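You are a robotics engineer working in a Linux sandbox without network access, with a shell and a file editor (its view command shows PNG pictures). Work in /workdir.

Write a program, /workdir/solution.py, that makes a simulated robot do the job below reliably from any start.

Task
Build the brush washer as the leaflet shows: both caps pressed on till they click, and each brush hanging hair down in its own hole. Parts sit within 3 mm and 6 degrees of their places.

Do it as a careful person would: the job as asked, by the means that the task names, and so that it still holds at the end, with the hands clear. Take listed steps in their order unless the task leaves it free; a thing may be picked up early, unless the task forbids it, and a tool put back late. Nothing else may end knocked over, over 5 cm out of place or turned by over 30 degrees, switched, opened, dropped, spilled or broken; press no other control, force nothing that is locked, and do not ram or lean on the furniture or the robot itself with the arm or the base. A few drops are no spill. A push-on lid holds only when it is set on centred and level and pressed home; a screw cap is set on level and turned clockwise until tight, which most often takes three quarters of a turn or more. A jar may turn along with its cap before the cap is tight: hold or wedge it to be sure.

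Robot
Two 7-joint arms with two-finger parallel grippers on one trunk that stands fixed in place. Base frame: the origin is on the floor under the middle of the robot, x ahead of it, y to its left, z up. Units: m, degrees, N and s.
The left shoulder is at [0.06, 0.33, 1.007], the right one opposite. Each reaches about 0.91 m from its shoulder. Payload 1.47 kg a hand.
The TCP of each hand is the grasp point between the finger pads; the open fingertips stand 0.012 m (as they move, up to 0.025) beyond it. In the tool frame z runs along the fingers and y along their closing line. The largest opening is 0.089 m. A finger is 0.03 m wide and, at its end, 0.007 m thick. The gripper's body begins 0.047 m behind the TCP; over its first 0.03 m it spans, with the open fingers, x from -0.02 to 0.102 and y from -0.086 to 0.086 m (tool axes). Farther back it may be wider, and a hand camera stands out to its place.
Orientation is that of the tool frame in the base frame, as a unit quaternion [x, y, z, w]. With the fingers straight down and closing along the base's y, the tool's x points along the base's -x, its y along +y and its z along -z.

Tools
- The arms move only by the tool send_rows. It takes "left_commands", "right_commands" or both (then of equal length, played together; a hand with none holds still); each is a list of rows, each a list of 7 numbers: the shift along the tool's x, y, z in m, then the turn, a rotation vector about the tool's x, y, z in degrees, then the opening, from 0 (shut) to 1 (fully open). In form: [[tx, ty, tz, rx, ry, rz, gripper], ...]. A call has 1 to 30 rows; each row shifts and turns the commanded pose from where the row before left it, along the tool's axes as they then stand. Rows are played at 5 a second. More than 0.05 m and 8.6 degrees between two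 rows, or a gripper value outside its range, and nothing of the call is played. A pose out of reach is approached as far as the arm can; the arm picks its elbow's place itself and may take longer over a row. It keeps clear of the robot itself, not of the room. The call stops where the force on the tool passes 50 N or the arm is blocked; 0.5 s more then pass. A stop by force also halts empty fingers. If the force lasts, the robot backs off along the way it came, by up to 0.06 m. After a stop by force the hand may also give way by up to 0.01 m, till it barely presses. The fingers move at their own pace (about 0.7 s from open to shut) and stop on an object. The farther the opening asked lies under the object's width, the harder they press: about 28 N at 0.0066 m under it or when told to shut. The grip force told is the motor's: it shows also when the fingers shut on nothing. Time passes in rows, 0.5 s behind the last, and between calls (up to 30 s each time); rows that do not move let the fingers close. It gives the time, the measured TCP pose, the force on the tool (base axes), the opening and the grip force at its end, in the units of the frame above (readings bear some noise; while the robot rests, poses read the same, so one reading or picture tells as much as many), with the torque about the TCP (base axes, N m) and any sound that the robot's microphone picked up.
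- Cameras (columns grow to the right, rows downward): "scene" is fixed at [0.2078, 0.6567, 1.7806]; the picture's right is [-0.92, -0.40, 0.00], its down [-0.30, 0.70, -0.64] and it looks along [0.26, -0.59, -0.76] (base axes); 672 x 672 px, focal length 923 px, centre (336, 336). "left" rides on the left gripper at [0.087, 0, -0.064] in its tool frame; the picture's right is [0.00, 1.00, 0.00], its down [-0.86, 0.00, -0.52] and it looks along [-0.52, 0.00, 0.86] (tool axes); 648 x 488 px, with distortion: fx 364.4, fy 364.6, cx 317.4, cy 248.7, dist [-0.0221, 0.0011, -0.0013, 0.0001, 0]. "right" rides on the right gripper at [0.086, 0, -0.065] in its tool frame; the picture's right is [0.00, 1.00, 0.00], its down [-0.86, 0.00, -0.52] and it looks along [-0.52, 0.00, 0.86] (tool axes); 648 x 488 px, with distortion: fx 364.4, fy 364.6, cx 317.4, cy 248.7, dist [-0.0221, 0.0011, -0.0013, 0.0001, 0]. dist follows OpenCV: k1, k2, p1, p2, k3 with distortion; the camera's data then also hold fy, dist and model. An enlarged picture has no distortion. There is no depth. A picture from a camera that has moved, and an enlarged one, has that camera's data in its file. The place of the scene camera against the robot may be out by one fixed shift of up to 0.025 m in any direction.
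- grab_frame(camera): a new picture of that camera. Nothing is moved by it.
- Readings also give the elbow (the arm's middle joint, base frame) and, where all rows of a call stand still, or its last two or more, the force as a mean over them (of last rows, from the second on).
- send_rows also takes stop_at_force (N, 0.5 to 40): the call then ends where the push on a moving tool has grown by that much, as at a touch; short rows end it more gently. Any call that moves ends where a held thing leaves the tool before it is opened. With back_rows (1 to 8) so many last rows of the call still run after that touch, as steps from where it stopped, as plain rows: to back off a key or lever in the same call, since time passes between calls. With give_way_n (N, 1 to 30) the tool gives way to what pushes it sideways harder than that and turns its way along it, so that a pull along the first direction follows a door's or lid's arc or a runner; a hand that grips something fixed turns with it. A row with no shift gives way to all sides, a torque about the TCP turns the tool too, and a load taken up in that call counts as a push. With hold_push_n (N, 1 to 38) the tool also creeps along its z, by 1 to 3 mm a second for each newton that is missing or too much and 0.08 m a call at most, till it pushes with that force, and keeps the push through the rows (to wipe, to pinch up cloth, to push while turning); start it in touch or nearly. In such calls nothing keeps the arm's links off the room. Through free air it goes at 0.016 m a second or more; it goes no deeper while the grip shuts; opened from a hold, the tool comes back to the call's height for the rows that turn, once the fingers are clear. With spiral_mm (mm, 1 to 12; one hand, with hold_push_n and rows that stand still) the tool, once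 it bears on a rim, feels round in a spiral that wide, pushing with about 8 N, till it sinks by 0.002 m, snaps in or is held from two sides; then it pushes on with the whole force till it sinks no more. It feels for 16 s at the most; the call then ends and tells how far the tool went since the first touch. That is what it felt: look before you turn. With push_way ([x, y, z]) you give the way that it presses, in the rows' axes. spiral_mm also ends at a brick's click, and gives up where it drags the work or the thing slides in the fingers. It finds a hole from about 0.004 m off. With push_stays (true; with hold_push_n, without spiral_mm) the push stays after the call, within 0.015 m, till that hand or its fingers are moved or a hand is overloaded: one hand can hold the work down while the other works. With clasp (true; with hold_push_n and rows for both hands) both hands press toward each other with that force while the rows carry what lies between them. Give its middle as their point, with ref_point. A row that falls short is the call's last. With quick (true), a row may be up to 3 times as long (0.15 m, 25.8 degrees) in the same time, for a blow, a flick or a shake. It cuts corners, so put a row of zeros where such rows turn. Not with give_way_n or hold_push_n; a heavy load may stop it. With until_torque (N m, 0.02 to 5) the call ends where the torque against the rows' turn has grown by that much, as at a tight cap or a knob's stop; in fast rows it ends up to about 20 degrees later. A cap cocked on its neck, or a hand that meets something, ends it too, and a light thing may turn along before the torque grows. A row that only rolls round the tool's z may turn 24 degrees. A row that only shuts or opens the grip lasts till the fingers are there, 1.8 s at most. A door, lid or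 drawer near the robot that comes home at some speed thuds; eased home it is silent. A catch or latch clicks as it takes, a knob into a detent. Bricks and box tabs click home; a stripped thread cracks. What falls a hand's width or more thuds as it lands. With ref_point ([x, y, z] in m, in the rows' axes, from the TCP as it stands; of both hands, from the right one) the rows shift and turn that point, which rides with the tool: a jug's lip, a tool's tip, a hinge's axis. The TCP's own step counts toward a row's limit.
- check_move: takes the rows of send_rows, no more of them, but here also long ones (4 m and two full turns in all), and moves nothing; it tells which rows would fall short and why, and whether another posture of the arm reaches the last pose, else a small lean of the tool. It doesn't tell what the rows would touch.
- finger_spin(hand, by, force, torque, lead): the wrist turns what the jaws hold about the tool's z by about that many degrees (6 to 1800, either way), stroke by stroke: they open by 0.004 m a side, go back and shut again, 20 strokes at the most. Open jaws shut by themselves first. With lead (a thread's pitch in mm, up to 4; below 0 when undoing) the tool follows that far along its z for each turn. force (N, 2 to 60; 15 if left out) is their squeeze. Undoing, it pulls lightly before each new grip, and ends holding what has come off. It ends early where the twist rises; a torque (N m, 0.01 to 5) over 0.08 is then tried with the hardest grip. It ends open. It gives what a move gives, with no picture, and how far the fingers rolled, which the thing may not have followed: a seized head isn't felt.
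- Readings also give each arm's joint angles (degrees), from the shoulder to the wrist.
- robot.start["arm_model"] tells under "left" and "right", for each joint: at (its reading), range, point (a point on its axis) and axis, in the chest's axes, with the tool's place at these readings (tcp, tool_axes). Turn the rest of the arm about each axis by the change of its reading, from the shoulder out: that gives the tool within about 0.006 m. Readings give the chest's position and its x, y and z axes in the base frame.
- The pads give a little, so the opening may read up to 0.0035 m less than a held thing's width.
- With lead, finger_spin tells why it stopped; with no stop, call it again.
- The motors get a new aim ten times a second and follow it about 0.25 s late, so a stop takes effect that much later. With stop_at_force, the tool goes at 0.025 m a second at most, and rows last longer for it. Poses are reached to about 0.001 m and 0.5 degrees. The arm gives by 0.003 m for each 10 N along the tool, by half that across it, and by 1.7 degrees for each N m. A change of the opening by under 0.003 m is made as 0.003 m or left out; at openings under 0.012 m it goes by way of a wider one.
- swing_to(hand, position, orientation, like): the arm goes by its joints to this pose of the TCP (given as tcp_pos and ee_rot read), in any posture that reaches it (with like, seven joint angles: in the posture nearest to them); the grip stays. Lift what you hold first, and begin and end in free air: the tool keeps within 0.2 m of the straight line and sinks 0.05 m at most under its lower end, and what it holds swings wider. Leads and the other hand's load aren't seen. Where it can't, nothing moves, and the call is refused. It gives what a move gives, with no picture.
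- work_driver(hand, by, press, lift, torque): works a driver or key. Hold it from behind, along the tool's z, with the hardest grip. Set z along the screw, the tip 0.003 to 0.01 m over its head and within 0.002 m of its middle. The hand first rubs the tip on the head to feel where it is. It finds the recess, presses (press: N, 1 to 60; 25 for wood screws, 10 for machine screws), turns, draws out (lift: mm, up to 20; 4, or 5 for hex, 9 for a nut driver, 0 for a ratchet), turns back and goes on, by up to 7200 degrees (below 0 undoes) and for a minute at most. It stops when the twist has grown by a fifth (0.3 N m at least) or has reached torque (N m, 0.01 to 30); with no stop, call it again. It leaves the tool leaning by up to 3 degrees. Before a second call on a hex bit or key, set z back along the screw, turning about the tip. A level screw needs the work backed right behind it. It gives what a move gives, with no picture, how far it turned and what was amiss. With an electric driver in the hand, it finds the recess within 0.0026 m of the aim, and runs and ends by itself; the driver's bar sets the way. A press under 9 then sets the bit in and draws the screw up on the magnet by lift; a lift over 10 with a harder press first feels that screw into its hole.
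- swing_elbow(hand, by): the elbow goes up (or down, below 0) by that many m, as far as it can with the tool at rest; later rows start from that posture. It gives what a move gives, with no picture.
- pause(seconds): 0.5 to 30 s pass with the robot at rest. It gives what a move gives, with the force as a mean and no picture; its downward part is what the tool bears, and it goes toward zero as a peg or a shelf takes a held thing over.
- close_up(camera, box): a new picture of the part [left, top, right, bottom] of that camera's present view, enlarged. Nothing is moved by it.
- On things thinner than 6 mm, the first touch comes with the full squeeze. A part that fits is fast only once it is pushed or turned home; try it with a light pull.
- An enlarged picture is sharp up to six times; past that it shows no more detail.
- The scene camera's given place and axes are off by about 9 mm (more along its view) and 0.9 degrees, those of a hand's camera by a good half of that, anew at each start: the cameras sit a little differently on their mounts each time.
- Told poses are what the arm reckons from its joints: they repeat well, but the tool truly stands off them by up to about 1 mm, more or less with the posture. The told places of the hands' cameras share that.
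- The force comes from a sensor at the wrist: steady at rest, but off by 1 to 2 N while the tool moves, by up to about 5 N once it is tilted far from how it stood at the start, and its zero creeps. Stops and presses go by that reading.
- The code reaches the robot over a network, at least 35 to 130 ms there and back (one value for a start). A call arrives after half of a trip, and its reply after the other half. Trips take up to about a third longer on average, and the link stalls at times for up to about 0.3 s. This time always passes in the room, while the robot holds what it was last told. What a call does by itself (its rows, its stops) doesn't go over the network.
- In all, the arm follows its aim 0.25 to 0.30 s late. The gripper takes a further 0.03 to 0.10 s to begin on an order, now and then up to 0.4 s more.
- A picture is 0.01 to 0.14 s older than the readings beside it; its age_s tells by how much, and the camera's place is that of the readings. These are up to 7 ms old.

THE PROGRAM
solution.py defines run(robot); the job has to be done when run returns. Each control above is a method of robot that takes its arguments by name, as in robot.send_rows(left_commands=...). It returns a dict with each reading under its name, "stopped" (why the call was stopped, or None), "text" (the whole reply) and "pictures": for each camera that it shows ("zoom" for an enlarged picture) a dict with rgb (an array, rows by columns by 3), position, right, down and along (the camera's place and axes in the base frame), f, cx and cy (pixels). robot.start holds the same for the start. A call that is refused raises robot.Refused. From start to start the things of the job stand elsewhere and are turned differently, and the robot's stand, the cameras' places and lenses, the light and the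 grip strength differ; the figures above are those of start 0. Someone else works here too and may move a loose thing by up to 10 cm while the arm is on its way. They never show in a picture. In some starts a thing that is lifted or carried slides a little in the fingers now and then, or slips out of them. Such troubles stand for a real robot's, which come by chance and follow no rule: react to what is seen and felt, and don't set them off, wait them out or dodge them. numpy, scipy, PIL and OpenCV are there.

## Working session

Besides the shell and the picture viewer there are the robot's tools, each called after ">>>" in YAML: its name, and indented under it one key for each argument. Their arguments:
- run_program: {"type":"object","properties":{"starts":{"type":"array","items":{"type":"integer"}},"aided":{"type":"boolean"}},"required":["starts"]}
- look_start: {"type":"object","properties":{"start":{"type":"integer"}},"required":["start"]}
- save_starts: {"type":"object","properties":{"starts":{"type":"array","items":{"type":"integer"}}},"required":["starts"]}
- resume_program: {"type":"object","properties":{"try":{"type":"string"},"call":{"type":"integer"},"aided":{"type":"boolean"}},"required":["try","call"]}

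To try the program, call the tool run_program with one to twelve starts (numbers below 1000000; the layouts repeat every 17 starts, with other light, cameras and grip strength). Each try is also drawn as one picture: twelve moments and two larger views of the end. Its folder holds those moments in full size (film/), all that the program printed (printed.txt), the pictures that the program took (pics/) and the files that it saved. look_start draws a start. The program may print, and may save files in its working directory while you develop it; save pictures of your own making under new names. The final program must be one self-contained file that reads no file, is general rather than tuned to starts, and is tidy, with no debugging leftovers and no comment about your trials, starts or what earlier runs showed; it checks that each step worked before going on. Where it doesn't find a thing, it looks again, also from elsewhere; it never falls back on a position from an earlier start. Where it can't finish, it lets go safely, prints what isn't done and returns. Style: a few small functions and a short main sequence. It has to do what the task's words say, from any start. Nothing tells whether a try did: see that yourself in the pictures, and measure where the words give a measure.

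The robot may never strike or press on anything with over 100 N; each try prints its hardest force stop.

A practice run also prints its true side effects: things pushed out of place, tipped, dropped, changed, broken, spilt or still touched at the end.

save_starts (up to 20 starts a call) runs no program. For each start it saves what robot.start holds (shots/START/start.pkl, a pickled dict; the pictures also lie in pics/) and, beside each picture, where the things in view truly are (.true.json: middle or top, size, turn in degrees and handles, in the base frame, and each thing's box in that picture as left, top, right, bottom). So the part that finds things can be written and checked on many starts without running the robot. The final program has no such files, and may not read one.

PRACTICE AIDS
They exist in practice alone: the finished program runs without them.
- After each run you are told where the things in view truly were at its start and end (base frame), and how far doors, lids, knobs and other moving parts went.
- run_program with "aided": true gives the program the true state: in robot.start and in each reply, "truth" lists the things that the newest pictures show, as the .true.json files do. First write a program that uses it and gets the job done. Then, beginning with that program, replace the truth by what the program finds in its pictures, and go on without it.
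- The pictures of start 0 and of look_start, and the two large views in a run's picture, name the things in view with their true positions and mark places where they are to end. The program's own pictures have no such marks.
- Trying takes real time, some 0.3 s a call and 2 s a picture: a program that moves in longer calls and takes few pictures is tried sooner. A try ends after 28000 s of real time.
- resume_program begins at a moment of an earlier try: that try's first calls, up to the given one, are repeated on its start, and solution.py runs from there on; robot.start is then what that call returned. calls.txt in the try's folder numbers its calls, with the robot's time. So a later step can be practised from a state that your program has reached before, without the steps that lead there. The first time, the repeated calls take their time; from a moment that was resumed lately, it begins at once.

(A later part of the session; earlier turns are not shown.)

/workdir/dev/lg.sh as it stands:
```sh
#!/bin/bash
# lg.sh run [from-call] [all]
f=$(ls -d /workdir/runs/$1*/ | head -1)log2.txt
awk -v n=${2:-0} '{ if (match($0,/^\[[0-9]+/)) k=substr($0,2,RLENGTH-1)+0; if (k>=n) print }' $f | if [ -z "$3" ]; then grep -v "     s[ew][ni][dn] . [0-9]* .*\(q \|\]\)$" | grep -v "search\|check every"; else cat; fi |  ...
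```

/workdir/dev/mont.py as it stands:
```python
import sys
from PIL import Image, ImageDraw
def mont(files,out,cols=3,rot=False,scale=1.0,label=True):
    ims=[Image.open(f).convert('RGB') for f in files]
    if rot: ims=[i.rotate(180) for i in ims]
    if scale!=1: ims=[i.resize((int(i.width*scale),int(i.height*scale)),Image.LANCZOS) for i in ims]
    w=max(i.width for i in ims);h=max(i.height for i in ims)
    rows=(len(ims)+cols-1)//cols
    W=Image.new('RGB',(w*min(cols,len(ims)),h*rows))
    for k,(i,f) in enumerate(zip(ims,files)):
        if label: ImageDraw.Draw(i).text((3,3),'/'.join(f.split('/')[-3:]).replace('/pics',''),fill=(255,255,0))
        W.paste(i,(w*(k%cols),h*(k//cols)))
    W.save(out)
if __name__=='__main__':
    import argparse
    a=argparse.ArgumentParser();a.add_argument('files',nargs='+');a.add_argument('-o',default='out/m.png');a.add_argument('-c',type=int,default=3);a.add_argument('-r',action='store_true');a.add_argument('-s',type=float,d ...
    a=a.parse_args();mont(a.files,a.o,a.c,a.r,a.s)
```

```bash
cd /workdir; dev/lg.sh 017 0 | grep -v "^ \|^[a-zA-Z<]" | head -70; cd runs/017_start5; python3 ../../dev/mont.py v059* v064* -c 2 -s 1 -o ../../out/a.png
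```

```text
[8 18s] see base 0.76 at [ 639.3 -140. 752.8] moved [-0.4 -3.4 -7.1] [0.2 0.3 0.3] err [-0.7 -2.9 -7.2] tilt 0
[11 22s] see base 0.85 at [ 642.4 -140.2 753.3] moved [ 2.7 -3.5 -6.6] [ 0.3 -0. 0.3] err [ 2.4 -3.1 -6.7] tilt 0
[14 27s] see base 0.80 at [ 638. -139.2 753. ] moved [-1.7 -2.6 -6.9] [0.3 0.4 0.3] err [-2. -2.1 -7. ] tilt 0
[14 27s] CAL [-1.4 -0.6 -7.1] [-0.21, -0.31, -0.02] [ 640.7 -137. 760. ] err [ 0.7 -0. 0. ] tilt 0 res 0.9
[19 33s] see tray 0.62 at [634.4 144.3 759.3] moved [ 3.6 8.8 -0.2] [-0.3 0.6 0.1] err [ 4.4 2.5 -1.7] tilt 0
[21 35s] see pot 0.50 at [591.2 205.3 761.2] moved [-0. -0.8 1.1] [-0.5 0.2 -5. ] err [-0.8 0.2 -2.8] tilt 0
[23 36s] see sieve 0.84 at [596.2 114.4 764.6] moved [-0.3 -0.3 0.6] [-0.2 0.1 -0.2] err [ 0.2 -0.6 0.6] tilt 0
[25 38s] see post 0.71 at [681.8 214.8 762.2] moved [-0.7 -1.6 0.2] [-0.7 0.1 -0. ] err [ 0.4 1. -3.3] tilt 0
[27 39s] see post 0.81 at [684.5 154. 766. ] moved [-1.2 -0.9 0.1] [-0.2 0.3 3. ] err [ 0. -0. 0.5] tilt 0
[29 41s] see cap 0.95 at [633.8 60.8 763.6] moved [-0.5 -0.1 -0.3] [ 0.8 -0.1 -3.1] err [-0.2 -1.1 -0.4] tilt 0
[31 42s] see cap 0.93 at [689. 63.5 763.5] moved [-0.5 -0.3 -0.3] [ 0.6 0.7 -5.3] err [ 0.9 -0.4 -0.5] tilt 0
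[35 51s] see base 0.80 at [ 643.3 -140.7 743.7] moved [ 2.6 -3.6 -16.3] [-0.4 0.2 -0.3] err [ 3.4 -3.6 -16.3] tilt 0
[38 54s] see base 0.81 at [ 646.3 -135.8 743.8] moved [ 5.6 1.2 -16.2] [-0.2 -0.3 -0.3] err [ 6.3 1.2 -16.2] tilt 0
[41 59s] see base 0.85 at [ 642.7 -142.3 744.2] moved [ 1.9 -5.2 -15.8] [-0.2 0.1 -0.3] err [ 2.7 -5.2 -15.8] tilt 0
[41 59s] CAL [ -2.6 1.9 -16.3] [0.08, -0.32, 0.03] [ 640.6 -136.8 760. ] err [0.6 0.2 0. ] tilt 0 res 2.0
[46 66s] see tray 0.52 at [ 645.4 -423.8 760.1] moved [-1.3 -3. 0.2] [ 0.4 -0.2 -0.1] err [-0.6 -2.8 1.1] tilt 0
[48 68s] see rail 0.92 at [ 712.2 -422.6 764.3] moved [-1.1 -0.2 0.3] [-0.2 0.7 -0. ] err [ 1.1 -0.6 0.3] tilt 0
[50 70s] see orange brush 0.69 at [ 623.2 -335.9 777.3] moved [ 0.2 -0.4 0.3] [ 0.2 -0. -0.2] err [ 0.4 0.1 -0.2] tilt 90
[52 72s] see teal brush 0.77 at [ 667.3 -336.9 778.1] moved [-0.3 -0.6 0.8] [ 0.4 -0. -0. ] err [ 0.5 -0.9 0.1] tilt 90
[54 73s] see pink brush 0.70 at [ 578.8 -335. 777.9] moved [ 0.2 -0.6 0.6] [ 0.2 -0. -0. ] err [0.2 0. 0.3] tilt 90
[55 76s] ===== pot
[56 76s] PLAN pot left grip [0] head -23 roll -0.00 ext 0.357 crowd 0.0; head -38 roll 0.00 ext 0.533 crowd 0.0; 0.8s
[59 82s] see pot 0.35 at [591.5 205.1 761.4] moved [ 0.3 -0.2 0.3] [-0.6 -0.2 -3.3] err [-0.6 0.3 -2.6] tilt 0
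[64 87s] see pot 0.78 at [592. 204.7 764.1] moved [-0.9 -1.8 0. ] [-2.2 1. 3. ] err [ 0.1 -0.3 0.1] tilt 0
[64 87s] MISHAP the pot had been moved
[64 87s] Traceback (most recent call last):

[64 87s] END real 94 cpu 11
```

View /workdir/out/a.png

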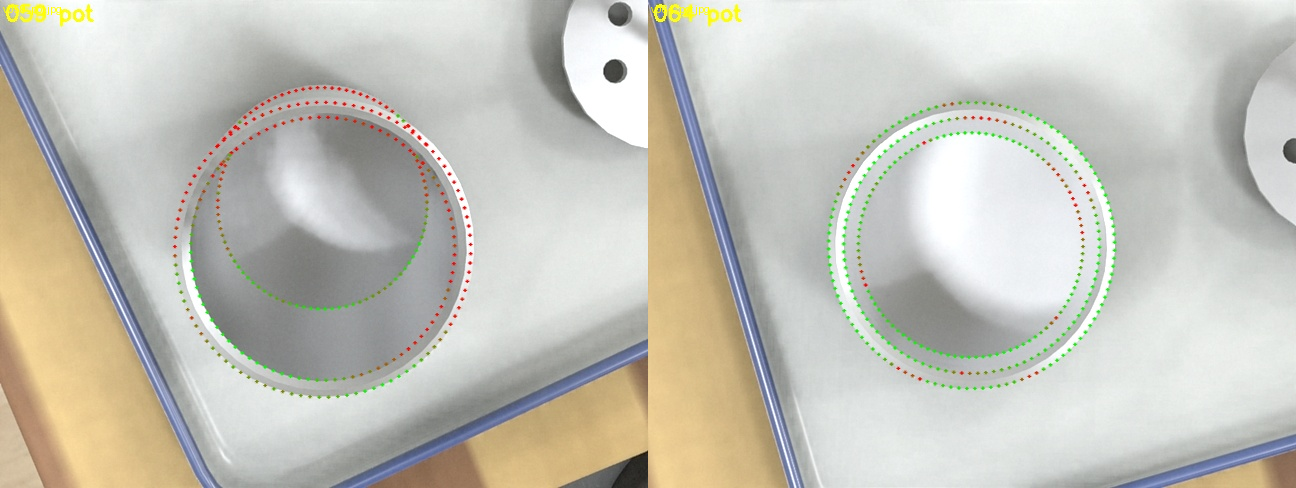

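```bash
cd /workdir; ls; ls dev dev/src runs | head -100; cat dev/src/a_geo.py dev/src/b_parts.py
```

```text
dev
out
pics
runs
shots
solution.py
start0
dev:
dims.py
e1.py
e2.py
e3.py
e4.py
e5.py
e6.py
e7.py
harness.py
lg.sh
lib0.py
mk.sh
mont.py
res.py
src
t1.py
t2.py
t3.py
t4.py
t5.py
t6.py
t7.py
t8.py
truth.py
vis.py

dev/src:
a_geo.py
b_parts.py
c_see.py
d_arm.py
e_job.py

runs:
002_start5
003_start5
004_start5
005_start5
006_start5
007_start5
008_start5
009_start5
010_start11
010_start4
011_start5
012_start0
012_start1
012_start10
012_start12
012_start13
012_start2
012_start3
012_start5
012_start6
012_start7
012_start8
012_start9
013_start5
014_start5
015_start5
016_start5
017_start5
"""Builds the brush washer: pot, sieve, posts, rail, caps and brushes, in the leaflet's order.

Every part is a small solid model. Its pose is found by fitting the model's edges to pictures of the
hand cameras: where it lies, how it sits in the fingers, and where it has to go.
"""
from dataclasses import dataclass, replace
from functools import cached_property, lru_cache
from itertools import pairwise, product

import cv2
import numpy as np
from scipy.optimize import least_squares
from scipy.spatial.transform import Rotation

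MM = 0.001
UP = np.array([0.0, 0.0, 1.0])
TABLE = 0.76


# ---------------------------------------------------------------- poses (4 x 4, metres, degrees)

def pose(place=(0, 0, 0), axes=np.eye(3)):
    result = np.eye(4)
    result[:3, :3], result[:3, 3] = axes, place
    return result


def turn(*vector):
    return Rotation.from_rotvec(vector, degrees=True).as_matrix()


def angles(axes):
    return Rotation.from_matrix(axes[:3, :3]).as_rotvec(degrees=True)


def put(frame, points):
    return np.asarray(points) @ frame[:3, :3].T + frame[:3, 3]


def moved(frame, shift=(0, 0, 0), rotation=(0, 0, 0), pivot=None):
    """The frame turned about a pivot and then shifted, both along the base's axes."""
    pivot = frame[:3, 3] if pivot is None else pivot
    return pose(pivot + shift, turn(*rotation)) @ pose(-pivot) @ frame


def raised(frame, height):
    return moved(frame, height * UP)


def between(start, end, pace, degrees=8):
    """Poses from start to end, at most so many metres and degrees apart."""
    shift, rotation = end[:3, 3] - start[:3, 3], angles(end @ inverse(start))
    count = int(max(length(shift) / pace, length(rotation) / degrees)) + 1
    return [moved(start, share * shift, share * rotation) for share in np.linspace(0, 1, count + 1)]


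def leaning(heading, tilt):
    """Tool axes: fingers down and tilted toward the heading, the camera on the upper side."""
    return turn(0, 0, heading) @ turn(180, 0, 0) @ turn(0, tilt, 0)


def bearing(vector):
    return np.degrees(np.arctan2(vector[1], vector[0]))


def unit(vectors):
    return vectors / (np.linalg.norm(vectors, axis=-1, keepdims=True) + 1e-12)


inverse = np.linalg.inv
length = np.linalg.norm


# ---------------------------------------------------------------- solid models (given in mm)

def drum(z0, z1, r0, r1=None, x=0, y=0):
    return x, y, z0, z1, r0, r0 if r1 is None else r1, 0, 0


def slab(z0, z1, half_x, half_y, x=0, y=0, corner=0):
    return x, y, z0, z1, corner, corner, half_x - corner, half_y - corner


def lathe(*profile, x=0, y=0):
    """Drums along a profile of (height, radius) pairs."""
    return [drum(a[0], b[0], a[1], b[1], x, y) for a, b in zip(profile, profile[1:]) if b[0] > a[0]]


def rim(block, share, spacing):
    """Points and tangents round a block, at a share of its height."""
    x, y, z0, z1, r0, r1, half_x, half_y = block
    radius, parts = r0 + share * (r1 - r0), []
    for quarter in range(4):
        axes = turn(0, 0, 90 * quarter)[:2, :2]
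        a, b = (half_x, half_y) if quarter % 2 == 0 else (half_y, half_x)
        side = spread(2 * b, spacing) * 2 * b - b
        arc = spread(radius * np.pi / 2, spacing) * np.pi / 2
        out = np.column_stack([np.cos(np.r_[0 * side, arc]), np.sin(np.r_[0 * side, arc])])
        centre = np.column_stack([np.full(len(out), a), np.r_[side, b + 0 * arc]])
        parts.append(np.hstack([(centre + radius * out) @ axes.T + (x, y), out[:, ::-1] * (-1, 1) @ axes.T]))
    flat = np.vstack(parts)
    return np.insert(flat, (2, 4), (z0 + share * (z1 - z0), 0), axis=1)


def flanks(block, eye, spacing):
    """Points and tangents on the two lines where a drum's side turns away from the eye."""
    x, y, z0, z1, r0, r1, half_x, half_y = block
    away = np.hypot(eye[0] - x, eye[1] - y)
    radius = r0 + (r1 - r0) * (eye[2] - z0) / (z1 - z0)
    lines = [np.empty((0, 6))]
    for sign in (1, -1) if half_x == half_y == 0 and abs(radius) < away else ():
        angle = np.arctan2(eye[1] - y, eye[0] - x) + sign * np.arccos(radius / away)
        low, high = (np.array([x + r * np.cos(angle), y + r * np.sin(angle), z]) for r, z in ((r0, z0), (r1, z1)))
        along, sight = high - low, unit(eye - low)
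        points = low + spread(length(np.cross(along, sight)), spacing)[:, None] * along
        lines.append(np.hstack([points, np.broadcast_to(unit(along), points.shape)]))
    return np.vstack(lines)


def spread(size, spacing):
    count = int(round(size / spacing))
    return (np.arange(count) + 0.5) / max(count, 1)


class Shape:
    """Drums and slabs, with others cut out of them."""

    def __init__(self, solids, holes=()):
        self.blocks, self.solids = np.array([*solids, *holes], float) * MM, len(solids)

    def distance(self, points):
        """About the distance to the surface, below zero inside."""
        x, y, z0, z1, r0, r1, half_x, half_y = self.blocks.T.astype(np.float32)
        px, py, pz = np.moveaxis(np.asarray(points, np.float32)[..., None], -2, 0)
        u, v = abs(px - x) - half_x, abs(py - y) - half_y
        flat = np.hypot(np.maximum(u, 0), np.maximum(v, 0)) + np.minimum(np.maximum(u, v), 0)
        radius = r0 + (r1 - r0) * np.clip((pz - z0) / (z1 - z0), 0, 1)
        each = np.maximum(flat - radius, np.maximum(z0 - pz, pz - z1))
        return np.maximum(each[..., :self.solids].min(-1), -each[..., self.solids:].min(-1, initial=1))

    @cached_property
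    def points(self):
        """Points all over the solids' sides."""
        return np.vstack([rim(block, share, 6 * MM)[:, :3] for block in self.blocks[:self.solids]
                          for share in np.linspace(0, 1, int((block[3] - block[2]) / (8 * MM)) + 2)])

    def edges(self, eye, spacing):
        """Points and tangents of all creases and of the outline seen from the eye."""
        rims = np.vstack([rim(block, share, spacing) for block in self.blocks for share in (0, 1)])
        rims = rims[np.unique(rims[:, :3].round(5), axis=0, return_index=True)[1]]
        bend = self.distance(rims[:, :3] + 0.4 * MM * UP) + self.distance(rims[:, :3] - 0.4 * MM * UP)
        lines = np.vstack([rims[abs(bend) > 0.12 * MM], *(flanks(block, eye, spacing) for block in self.blocks)])
        lines = lines[abs(self.distance(lines[:, :3])) < 0.1 * MM]
        return lines[:, :3], lines[:, 3:]


@dataclass(eq=False)
class Body:
    shape: Shape
    pose: np.ndarray = None

    def distance(self, points):
        return self.shape.distance(put(inverse(self.pose), points))

    @property
    def points(self):
        return put(self.pose, self.shape.points)


def gaps(movers, others):
    """The small distances between the movers on one side and the table and the others on the other."""
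    found = []
    for mover in movers:
        mine = mover.points
        found.append(mine[:, 2] - TABLE)
        for other in others:
            theirs = other.points
            for body, own, points in ((other, theirs, mine), (mover, mine, theirs)):
                near = ((points > own.min(0) - 0.03) & (points < own.max(0) + 0.03)).all(1)
                found.append(body.distance(points[near]))
    return np.concatenate(found)


# ---------------------------------------------------------------- the parts (mm; origin at the foot, z up)

def both(make, apart=95):
    return [block for side in (-1, 1) for block in make(apart * side)]


BASE = Shape([slab(4.4, 10.4, 119.9, 67.9, corner=3), drum(12, 17.5, 33.7, y=-30), slab(12, 18, 74.8, 20.9, y=36),
              *both(lambda x: [drum(12, 27.3, 12.35, x=x, y=36)])],
             [drum(12, 17.5, 30.3, y=-30), slab(12, 18, 72.1, 18.2, y=36),
              *both(lambda x: [drum(12, 27.3, 5.2, x=x, y=36)])])
TRAY = Shape([slab(0, 4, 118.2, 98.7, corner=20), slab(12.5, 14, 120.7, 101.2, corner=22)],
             [slab(12.5, 14, 115.7, 96.2, corner=17)])
POT = Shape(lathe((0, 27.5), (1.5, 29), (56, 29)), lathe((4, 26), (55, 26), (56, 27.5)))
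SIEVE = Shape([drum(10, 12, 24.3), drum(12, 59, 2), *lathe((59, 7.9), (72, 7.9), (74, 6))],
              [drum(10, 12, 2.8, x=13.5 * np.cos(a), y=13.5 * np.sin(a)) for a in np.arange(6) * np.pi / 3])
POST = Shape(lathe((0, 3.5), (1.5, 5), (14, 5), (14, 7), (138.5, 7), (139, 6.6), (139, 4), (157.5, 4), (159, 2.5)))
RAIL = Shape([slab(0, 10, 108, 15)],
             [drum(0, 10, 7.12, x=x) for x in (-48, 0, 48)] + both(lambda x: [drum(0, 10, 4.63, x=x)]))
CAP = Shape(lathe((0, 10), (13, 10), (16, 7)), lathe((0, 5.25), (1, 4.25), (13, 4.25)))
BRUSH = Shape(lathe((0, 0.4), (10, 3.2), (19, 4.4), (26, 3.9), (26, 4.2), (59, 5), (59, 5.3), (66, 5.9), (110, 5.9),
                    (110, 10.3), (115, 10.3), (115, 5.9), (160, 5.9), (172, 4.3), (174, 0.5)))


@lru_cache
def hand_shape(opening):
    """Fingers and gripper body in the tool's frame."""
    half = opening / MM / 2
    tip = np.sqrt(55 ** 2 - (half - 9) ** 2) - 30
    finger = ((-45, 0, 15, 0, 7), (-50, -10, 10, 7, 13), (-58, -40, 12, 2, 20), (-85, -55, 8, 10, 42))
    return Shape([slab(tip + z0, tip + z1, half_x, (y1 - y0) / 2, y=side * (half + (y0 + y1) / 2))
                  for z0, z1, half_x, y0, y1 in finger for side in (-1, 1)]
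                 + [slab(-75, -43, 24, 52), slab(-145, -75, 38, 52), slab(-117, -76, 11, 16, x=-46),
                    drum(-185, -145, 50), drum(-290, -185, 70)])


CAMERA = Shape([slab(-92, -55, 18, 16, x=88), slab(-125, -80, 20, 6, x=55)])


def rest(height=0, lean=0, yaws=(0,)):
    """A way to lie on a floor, and the yaws at which that looks different."""
    return pose(height * MM * UP, turn(0, lean, 0)), yaws


def grip(tilt, own, tool):
    """The pose in the tool's frame of a part whose own point lies at the tool's point."""
    return pose(np.array(tool) * MM, leaning(0, tilt).T) @ pose(-np.array(own) * MM)


def spins(step):
    return [pose(axes=turn(0, 0, angle)) for angle in range(0, 360, step)]


@dataclass(eq=False)
class Thing(Body):
    name: str = ""
    colour: tuple = ()
    painted: tuple = ()     # own points that show this colour
    rests: tuple = ()

    @property
    def spots(self):
        return put(self.pose, np.array(self.painted) * MM)


@dataclass(eq=False)
class Part(Thing):
    width: float = 0        # between the shut fingers
    opening: float = 0      # of the fingers on the way to it and away
    grips: tuple = ()
    symmetry: tuple = ()    # turns that leave it the same
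    rolls: tuple = (pose(),)  # what the shutting fingers may do to it
    seat: np.ndarray = None  # its place in the base's frame
    on: tuple = ()          # the things that take it
    stroke: float = 0       # from first meeting them to its place
    aside: tuple = ()       # where it is held, back and to the left, while they are looked at
    built: bool = False


def seat(x, y, z):
    return pose(np.array([x, y, z]) * MM)


def kit():
    """The base, the trays, and the parts in the order in which the leaflet puts them on."""
    base = Thing(BASE, None, "base", (65, 73, 79), [(0, 0, 12), *product((-100, 100), (-50, 10), (12,))],
                 [rest(yaws=range(0, 360, 4))])
    trays = [Thing(TRAY, None, "tray", (128, 131, 130), [(0, 0, 4), *product((-95, 30, 95), (-80, 0, 88), (4,))],
                   [rest(yaws=range(0, 180, 3))]) for _ in range(2)]
    pot = Part(POT, None, "pot", (115, 115, 117), [(0, 0, 30), *product((-20, 20), (-20, 20), (54,))], [rest()],
               0.058, 0.085, [grip(31, (0, 0, 44), (0, 0, 0))], spins(15),
               seat=seat(0, -30, 12), on=[base], stroke=0.006, aside=(0.05, 0))
    sieve = Part(SIEVE, None, "sieve", (48, 48, 50), [(0, 0, 68)], [rest(yaws=range(0, 60, 15))],
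                 0.016, 0.034, [grip(31, (0, 0, 66), (0, 0, 12))], spins(60),
                 seat=seat(0, -30, 16), on=[pot], stroke=0.052, aside=(0.055, 0))
    posts = [Part(POST, None, "post", (105, 105, 105), [(0, 0, z) for z in (130, 90, 50)], [rest(2)],
                  0.014, 0.034, [grip(tilt, (0, 0, 119), (0, 0, 10)) for tilt in (33, 46, 60)], spins(15),
                  seat=seat(x, 36, 14), on=[base], stroke=0.014, aside=(0.035, 0)) for x in (95, -95)]
    rail = Part(RAIL, None, "rail", (142, 112, 78), [(x, 0, 10) for x in (24, -24, 72, -72)],
                [rest(yaws=range(0, 180, 3))],
                0.03, 0.04, [grip(tilt, (x, 0, 2), (-14, 0, 24.4)) for x in (-12, -45) for tilt in (20, 32)], spins(180),
                [pose(abs(roll) * 0.26 * MM * UP, turn(roll, 0, 0)) for roll in (0, -6, 6)],
                seat=seat(0, 36, 153), on=posts, stroke=0.02, aside=(0, 0.045))
    caps = [Part(CAP, None, "cap", (42, 42, 43), [(0, 0, 10), *product((-5, 5), (-5, 5), (10,))], [rest()],
                 0.02, 0.036, [grip(tilt, (0, 0, 5.5), (-12, 0, 22)) for tilt in (45, 33)], spins(15),
                 seat=post.seat @ seat(0, 0, 149), on=[post], stroke=0.01, aside=(0.03, 0)) for post in posts]
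    brushes = [Part(BRUSH, None, name + " brush", colour, [(0, 0, z) for z in (100, 75, 130, 160)],
                    [rest(14, 90, range(0, 360, 4))],
                    0.012, 0.03, [grip(75, (0, 0, 134.5), (0, 0, 16))], spins(10),
                    seat=seat(x, 36, 53), on=[rail], stroke=0.11, aside=(0.08, 0))
               for name, colour, x in (("orange", (146, 68, 29), -48), ("teal", (32, 86, 86), 0),
                                       ("pink", (145, 68, 95), 48))]
    return base, trays, [pot, sieve, *posts, rail, *caps, *brushes]
```

```bash
cd /workdir; cat dev/src/c_see.py dev/src/d_arm.py
```

```text
# ---------------------------------------------------------------- seeing

class View:
    """An undistorted picture and the pose of the camera that took it."""

    def __init__(self, picture, camera):
        self.camera, self.focal = camera, picture["f"]
        self.centre = np.array([picture["cx"], picture["cy"]])
        self.shade = np.log(cv2.GaussianBlur(picture["rgb"].astype(np.float32), (0, 0), 0.8) + 10)
        self.size = np.array(self.shade.shape[1::-1])
        self.faint = 3 * np.median(length(np.diff(self.shade, axis=1), axis=2)) + 0.01
        down, right = np.gradient(self.shade, axis=(0, 1))
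        grain = ((right + 1j * down) ** 2).sum(2)
        grain /= abs(grain) + self.faint ** 2
        self.grain = cv2.GaussianBlur(np.dstack([grain.real, grain.imag]), (0, 0), 1.2)

    @property
    def eye(self):
        return self.camera[:3, 3]

    def depth(self, points):
        return (points - self.eye) @ self.camera[:3, 2]

    def pixels(self, points):
        local = (points - self.eye) @ self.camera[:3, :3]
        return local[..., :2] / np.maximum(local[..., 2:], 0.01) * self.focal + self.centre

    def shows(self, points, border=4):
        pixels = self.pixels(points)
        return ((pixels > border) & (pixels < self.size - border)).all(-1)

    def read(self, layer, points, shifts=np.zeros((1, 3))):
        """A layer's values at the points (columns) under each shift (rows); zero outside the picture."""
        if not len(shifts) or not len(points):
            return np.zeros((len(shifts), len(points), *layer.shape[2:]))
        if len(shifts) > 30000:
            return np.vstack([self.read(layer, points, half) for half in np.array_split(shifts, 2)])
        x, y, z = (np.float32((points - self.eye) @ axis) + np.float32(shifts @ axis)[:, None]
                   for axis in self.camera[:3, :3].T)
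        scale = float(self.focal) / np.maximum(z, 0.01)
        return cv2.remap(layer, x * scale + float(self.centre[0]), y * scale + float(self.centre[1]), cv2.INTER_LINEAR)

    def likeness(self, colour):
        """How well each pixel matches the colour, whatever the light."""
        shade = np.log(np.float32(colour) + 10)
        light = (self.shade - shade).mean(2)
        tint = length(self.shade - shade - light[..., None], axis=2)
        return np.exp(-(light / 0.6) ** 4 - (tint / (0.2 + 0.3 * shade.std())) ** 4)

    def sample(self, pixels):
        grid = pixels.astype(np.float32).reshape(len(pixels), -1, 2)
        found = cv2.remap(self.shade, grid, None, cv2.INTER_LINEAR, borderMode=cv2.BORDER_REPLICATE)
        return found.reshape(*pixels.shape[:-1], 3)


def in_sight(points, view, bodies):
    """Which points are in the picture and hidden by none of the bodies."""
    seen = view.shows(points)
    steps = np.minimum(np.geomspace(0.6 * MM, 0.25, 56), length(view.eye - points, axis=1)[:, None])
    rays = points[:, None] + unit(view.eye - points)[:, None] * steps[..., None]
    for body in bodies:
        seen[seen] = body.distance(rays[seen]).min(-1, initial=1) > -0.12 * MM
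    return seen


def outline(body, view, others, spacing=7):
    """The body's edge points and tangents that the view shows, so many pixels apart, in its own frame."""
    step = spacing * length(body.pose[:3, 3] - view.eye) / view.focal
    points, tangents = body.shape.edges(put(inverse(body.pose), view.eye), step)
    keep = in_sight(put(body.pose, points), view, [body, *others])
    return points[keep], tangents[keep]


def match(view, points, tangents, reach):
    """For each edge point: its normal across the line of sight, the gap (m) to the picture's edge, a weight."""
    pixels = view.pixels(points)
    along = unit(view.pixels(points + tangents * 1e-4) - pixels)
    across = along[:, ::-1] * (1, -1)
    steps = np.arange(-np.ceil(reach) - 2, np.ceil(reach) + 3)
    grid = (pixels[:, None, None] + across[:, None, None] * steps[:, None, None]
            + along[:, None, None] * np.arange(-2, 3)[:, None])
    profile = view.sample(grid).mean(2)
    slope = length(profile[:, 2:] - profile[:, :-2], axis=2) / 2
    before, here, after, steps = slope[:, :-2], slope[:, 1:-1], slope[:, 2:], steps[2:-2]
    strength = np.where((here >= before) & (here > after), here ** 2 / (here ** 2 + view.faint ** 2), 0)
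    offsets = steps + 0.5 * (after - before) / np.maximum(2 * here - before - after, 1e-6)
    merit = strength * np.exp(-2 * np.minimum(offsets / reach, 3) ** 2)
    best = np.arange(len(points)), merit.argmax(1)
    normals = unit(np.cross(tangents, points - view.eye))
    pixels_per_metre = ((view.pixels(points + normals * 1e-4) - pixels) * across).sum(1) / 1e-4
    return normals, np.clip(offsets[best], -reach - 1, reach + 1) / pixels_per_metre, merit[best]


def fit(body, view, others, slack, pivot=None, reaches=(5, 4, 3, 3, 2, 2)):
    """Shifts and turns the body (slack: mm and degrees along the base's axes) onto the picture's edges.

    Returns the share of its edges that the picture then shows."""
    slack = np.r_[np.array(slack[:3]) * MM, np.radians(slack[3:])] + 1e-7
    anchor = np.zeros(3) if pivot is None else put(inverse(body.pose), pivot)
    total, weights = np.zeros(6), np.zeros(1)
    own_points, own_tangents = outline(body, view, others)
    for reach in reaches if len(own_points) > 8 else ():
        points, pivot = put(body.pose, own_points), put(body.pose, anchor)
        normals, gaps, weights = match(view, points, own_tangents @ body.pose[:3, :3].T, reach)
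        rows = np.hstack([normals, np.cross(points - pivot, normals)])
        noise = np.hypot(0.5 * view.depth(points) / view.focal, 0.1 * MM)
        weighted = rows.T * weights / noise ** 2 * 30 / len(points)
        step = np.linalg.solve(weighted @ rows + np.diag(slack ** -2), weighted @ gaps - total / slack ** 2)
        body.pose, total = moved(body.pose, step[:3], np.degrees(step[3:]), pivot), total + step
    return weights.mean()


def grid(view, point, reach, pitch, axes=np.eye(3)):
    """Shifts in the plane of the first two axes, so many pixels apart."""
    step = pitch * view.depth(point) / view.focal
    steps = np.arange(-(reach // step), reach // step + 1) * step
    return np.stack(np.meshgrid(steps, steps), -1).reshape(-1, 2) @ axes[:, :2].T


def scan(thing, view, others, frames, shifts, paint=None):
    """Tries the thing in each frame under each shift. Returns each shift's best score and frame."""
    points, tangents = (values[::len(values) // 120 + 1] for values in outline(thing, view, others))
    scores = np.zeros((len(frames), len(shifts)))
    for score, frame in zip(scores, frames):
        score[:] = 1 if paint is None else view.read(paint, replace(thing, pose=frame).spots, shifts).mean(1)
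        score[score < 0.6] = 0
        u, v = unit(view.pixels(put(frame, points + tangents * 1e-4)) - view.pixels(put(frame, points))).T
        grain = view.read(view.grain, put(frame, points), shifts[score > 0])
        score[score > 0] *= np.tensordot(grain, np.float32([v * v - u * u, -2 * u * v]).T) / max(len(u), 1)
    return scores.max(0), np.array(frames)[scores.argmax(0)]


@dataclass
class Play:
    """How a thing may differ from its guessed pose: what is tried, and the slack of the fit."""
    slack: tuple
    turns: tuple
    lifts: tuple = (0,)


YAWS = [(0, 0, angle) for angle in (0, -3, 3)]
RESTING = Play((5, 5, 0.4, 1, 1, 5), YAWS)
FREE = Play((8, 8, 8, 1.5, 1.5, 3), YAWS, range(-24, 25, 4))
HELD = Play((4, 0.7, 3, 0.5, 5, 0.5), [(0, angle, 0) for angle in (0, -2, 2, -4, 4, -7, 7)])


def locate(thing, view, others, play=RESTING, reach=12 * MM):
    """Finds a thing near its pose. Returns it at the new pose, and how well that fits."""
    pivot, plane = (10 * MM * UP, view.camera[:3, :3]) if play is HELD else (thing.spots[0], np.eye(3))
    frames = [moved(thing.pose, lift * MM * UP, turned, pivot) for lift, turned in product(play.lifts, play.turns)]
    shifts = grid(view, thing.spots[0], reach, 2.5, plane)
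    scores, frames = scan(thing, view, others, frames, shifts)
    best = np.argmax(scores * (1 - 0.1 * length(shifts, axis=1) / reach))
    thing = replace(thing, pose=moved(frames[best], shifts[best]))
    return thing, fit(thing, view, others, play.slack, pivot + shifts[best])


def search(thing, view, others, floor):
    """Looks for a resting thing in the whole view. Returns the likely finds, the best first."""
    finds, paint = [], view.likeness(thing.colour)
    for frame, yaws in thing.rests:
        trial = replace(thing, pose=frame)
        trial.pose = moved(frame, (*(view.eye - trial.spots[0])[:2], TABLE + 3 * MM))
        pivot = trial.spots[0]
        shifts = grid(view, pivot, 0.45, 2)
        shifts = shifts[view.read(paint, pivot[None], shifts)[:, 0] > 0.5]
        scores, frames = scan(trial, view, [], [moved(trial.pose, 0, (0, 0, yaw), pivot) for yaw in yaws], shifts, paint)
        for _ in range(6 if len(shifts) else 0):
            best = scores.argmax()
            lift = floor(pivot + shifts[best]) - TABLE - 3 * MM
            guess = replace(thing, pose=moved(frames[best], shifts[best] + lift * UP))
            if in_sight(guess.spots, view, others).mean() > 0.5:
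                finds.append(locate(guess, view, others, reach=5 * MM))
            scores[length(shifts - shifts[best], axis=1) < 0.015] = 0
    return [find for find, score in sorted(finds, key=lambda find: -find[1]) if score > 0.3]


# ---------------------------------------------------------------- an arm

WIDE = 0.0888
REACH = 0.645
HOME_JOINTS = [-126.3, 73.8, 137.7, 137.3, -55.3, 77.9, 24.9]


class Mishap(Exception):
    """A step that did not work."""


def camera_pose(picture):
    axes = np.column_stack([picture["right"], picture["down"], picture["along"]])
    return pose(picture["position"], Rotation.from_matrix(axes).as_matrix())


class Arm:
    def __init__(self, robot, side):
        self.robot, self.side, self.reading = robot, side, robot.start
        sign = 1 if side == "left" else -1
        self.shoulder = np.array(robot.start["chest position"]) + (0.06, 0.33 * sign, 0)
        self.home = pose(self.shoulder + (0.36, 0.12 * sign, 0.093), leaning(0, 31))
        self.lens = robot.start["pictures"][side]
        self.mount, self.mount_error = inverse(self.tool) @ camera_pose(self.lens), np.eye(4)
        self.opening, self.load = WIDE, None

    def sense(self, name):
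        return np.array(self.reading[f"{self.side}_{name}"])

    @property
    def tool(self):
        return pose(self.sense("tcp_pos"), Rotation.from_quat(self.sense("ee_rot")).as_matrix())

    def bodies(self, tool):
        """The hand and what it holds, with the tool at this pose."""
        if self.load is None:
            return [Body(hand_shape(self.opening), tool)]
        return [Body(hand_shape(self.load.width), tool), replace(self.load, pose=tool @ self.load.pose)]

    def stretch(self, tool):
        """How far the arm has to reach for this pose."""
        wrist = (put(tool, (0, 0, -0.247)) - self.shoulder) @ tool[:3, :3]
        return np.hypot(wrist[2], length(wrist[:2]) - 0.076)

    def strain(self, tool):
        """How awkward this pose is for the arm."""
        easy = leaning(bearing(tool[:3, 3] - self.shoulder), 0)
        twist = np.degrees(np.arccos(np.clip(tool[:3, 1] @ easy[:, 1], -1, 1)))
        return (max(self.stretch(tool) - 0.59, 0) / 0.015) ** 2 + (twist / 40) ** 2 + (tool[2, 1] / 0.08) ** 2

    def drawn_in(self, tool):
        """The pose, moved toward the shoulder till it is well within reach."""
        while self.stretch(tool) > REACH - 0.01:
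            tool = moved(tool, 0.004 * unit((self.shoulder - tool[:3, 3]) * (1, 1, 0.3)))
        return tool

    def rows(self, poses):
        steps = [inverse(a) @ b for a, b in pairwise(poses)]
        return [[*step[:3, 3].tolist(), *angles(step).tolist(), self.opening / WIDE] for step in steps]

    def can_pass(self, *stops):
        reply = self.robot.check_move(**{f"{self.side}_commands": self.rows([self.tool, *stops])})
        return not any("fall short" in key for key in reply)

    def send(self, rows, **options):
        """Plays the rows. Returns whether they ran to their end."""
        for first in range(0, len(rows), 30):
            self.reading = self.robot.send_rows(**{f"{self.side}_commands": rows[first:first + 30]}, **options)
            if self.load and self.sense("grip_width") < self.load.width - 0.006:
                raise Mishap(f"the {self.load.name} slipped out of the fingers")
            if self.reading["stopped"]:
                return False
        return True

    def go(self, *stops, pace=0.04):
        poses = [self.tool] + [step for leg in pairwise([self.tool, *stops]) for step in between(*leg, pace)[1:]]
        if not self.send(self.rows(poses)):
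            raise Mishap(f"the {self.side} arm was stopped: {self.reading['stopped']}")

    def toward(self, tool):
        """The present pose, shifted so that the load's foot or the TCP is where that pose has it."""
        point = self.load.pose[:3, 3] if self.load else np.zeros(3)
        return moved(self.tool, put(tool, point) - put(self.tool, point))

    def sink(self, tool, steps=(6, 3, 0)):
        """Comes down to a pose in short steps, each of which takes out the sideways error."""
        for step in steps:
            self.go(self.toward(raised(tool, step * MM)))

    def feel(self, tool, force=4):
        """Goes toward a pose till the hand meets something. Returns whether it got there."""
        return self.send(self.rows(between(self.tool, self.toward(tool), 0.005)), stop_at_force=force)

    def set_fingers(self, opening):
        self.opening = opening
        self.send(self.rows([self.tool] * 2))

    def swing_home(self):
        self.reading = self.robot.swing_to(hand=self.side, position=self.home[:3, 3].tolist(), like=HOME_JOINTS,
                                           orientation=Rotation.from_matrix(self.home[:3, :3]).as_quat().tolist())

    def over(self, point, distance, heading=0, tilt=31):
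        """The tool pose from which the camera looks at a point."""
        axes = leaning(bearing(point - self.shoulder) + heading, tilt)
        return self.drawn_in(pose(point - axes @ put(self.mount, distance * UP), axes))

    def look(self, body=None, margin=0.02):
        """A new picture: the whole view, or enlarged round a body."""
        self.reading = self.robot.pause(seconds=0.5)
        size = np.array(self.lens["rgb"].shape[1::-1])
        middle, half = size / 2, size / 2
        if body is not None:
            x, y, z = put(inverse(self.tool @ self.mount @ self.mount_error), body.points).T
            scale = self.lens["f"] / np.maximum(z, 0.03)
            pixels = np.clip((np.array([x, y]) * scale).T + (self.lens["cx"], self.lens["cy"]), 0, size)
            wanted = np.maximum(np.ptp(pixels, axis=0) / 2 + margin * scale.mean(), 0.045 * scale.mean())
            half = half * np.clip((wanted / half).max(), 0.2, 1)
            middle = np.clip((pixels.min(0) + pixels.max(0)) / 2, half, size - half)
        box = np.r_[middle - half, middle + half].round().astype(int).tolist()
        picture = self.robot.close_up(camera=self.side, box=box)["pictures"]["zoom"]
        return View(picture, camera_pose(picture) @ self.mount_error)
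```

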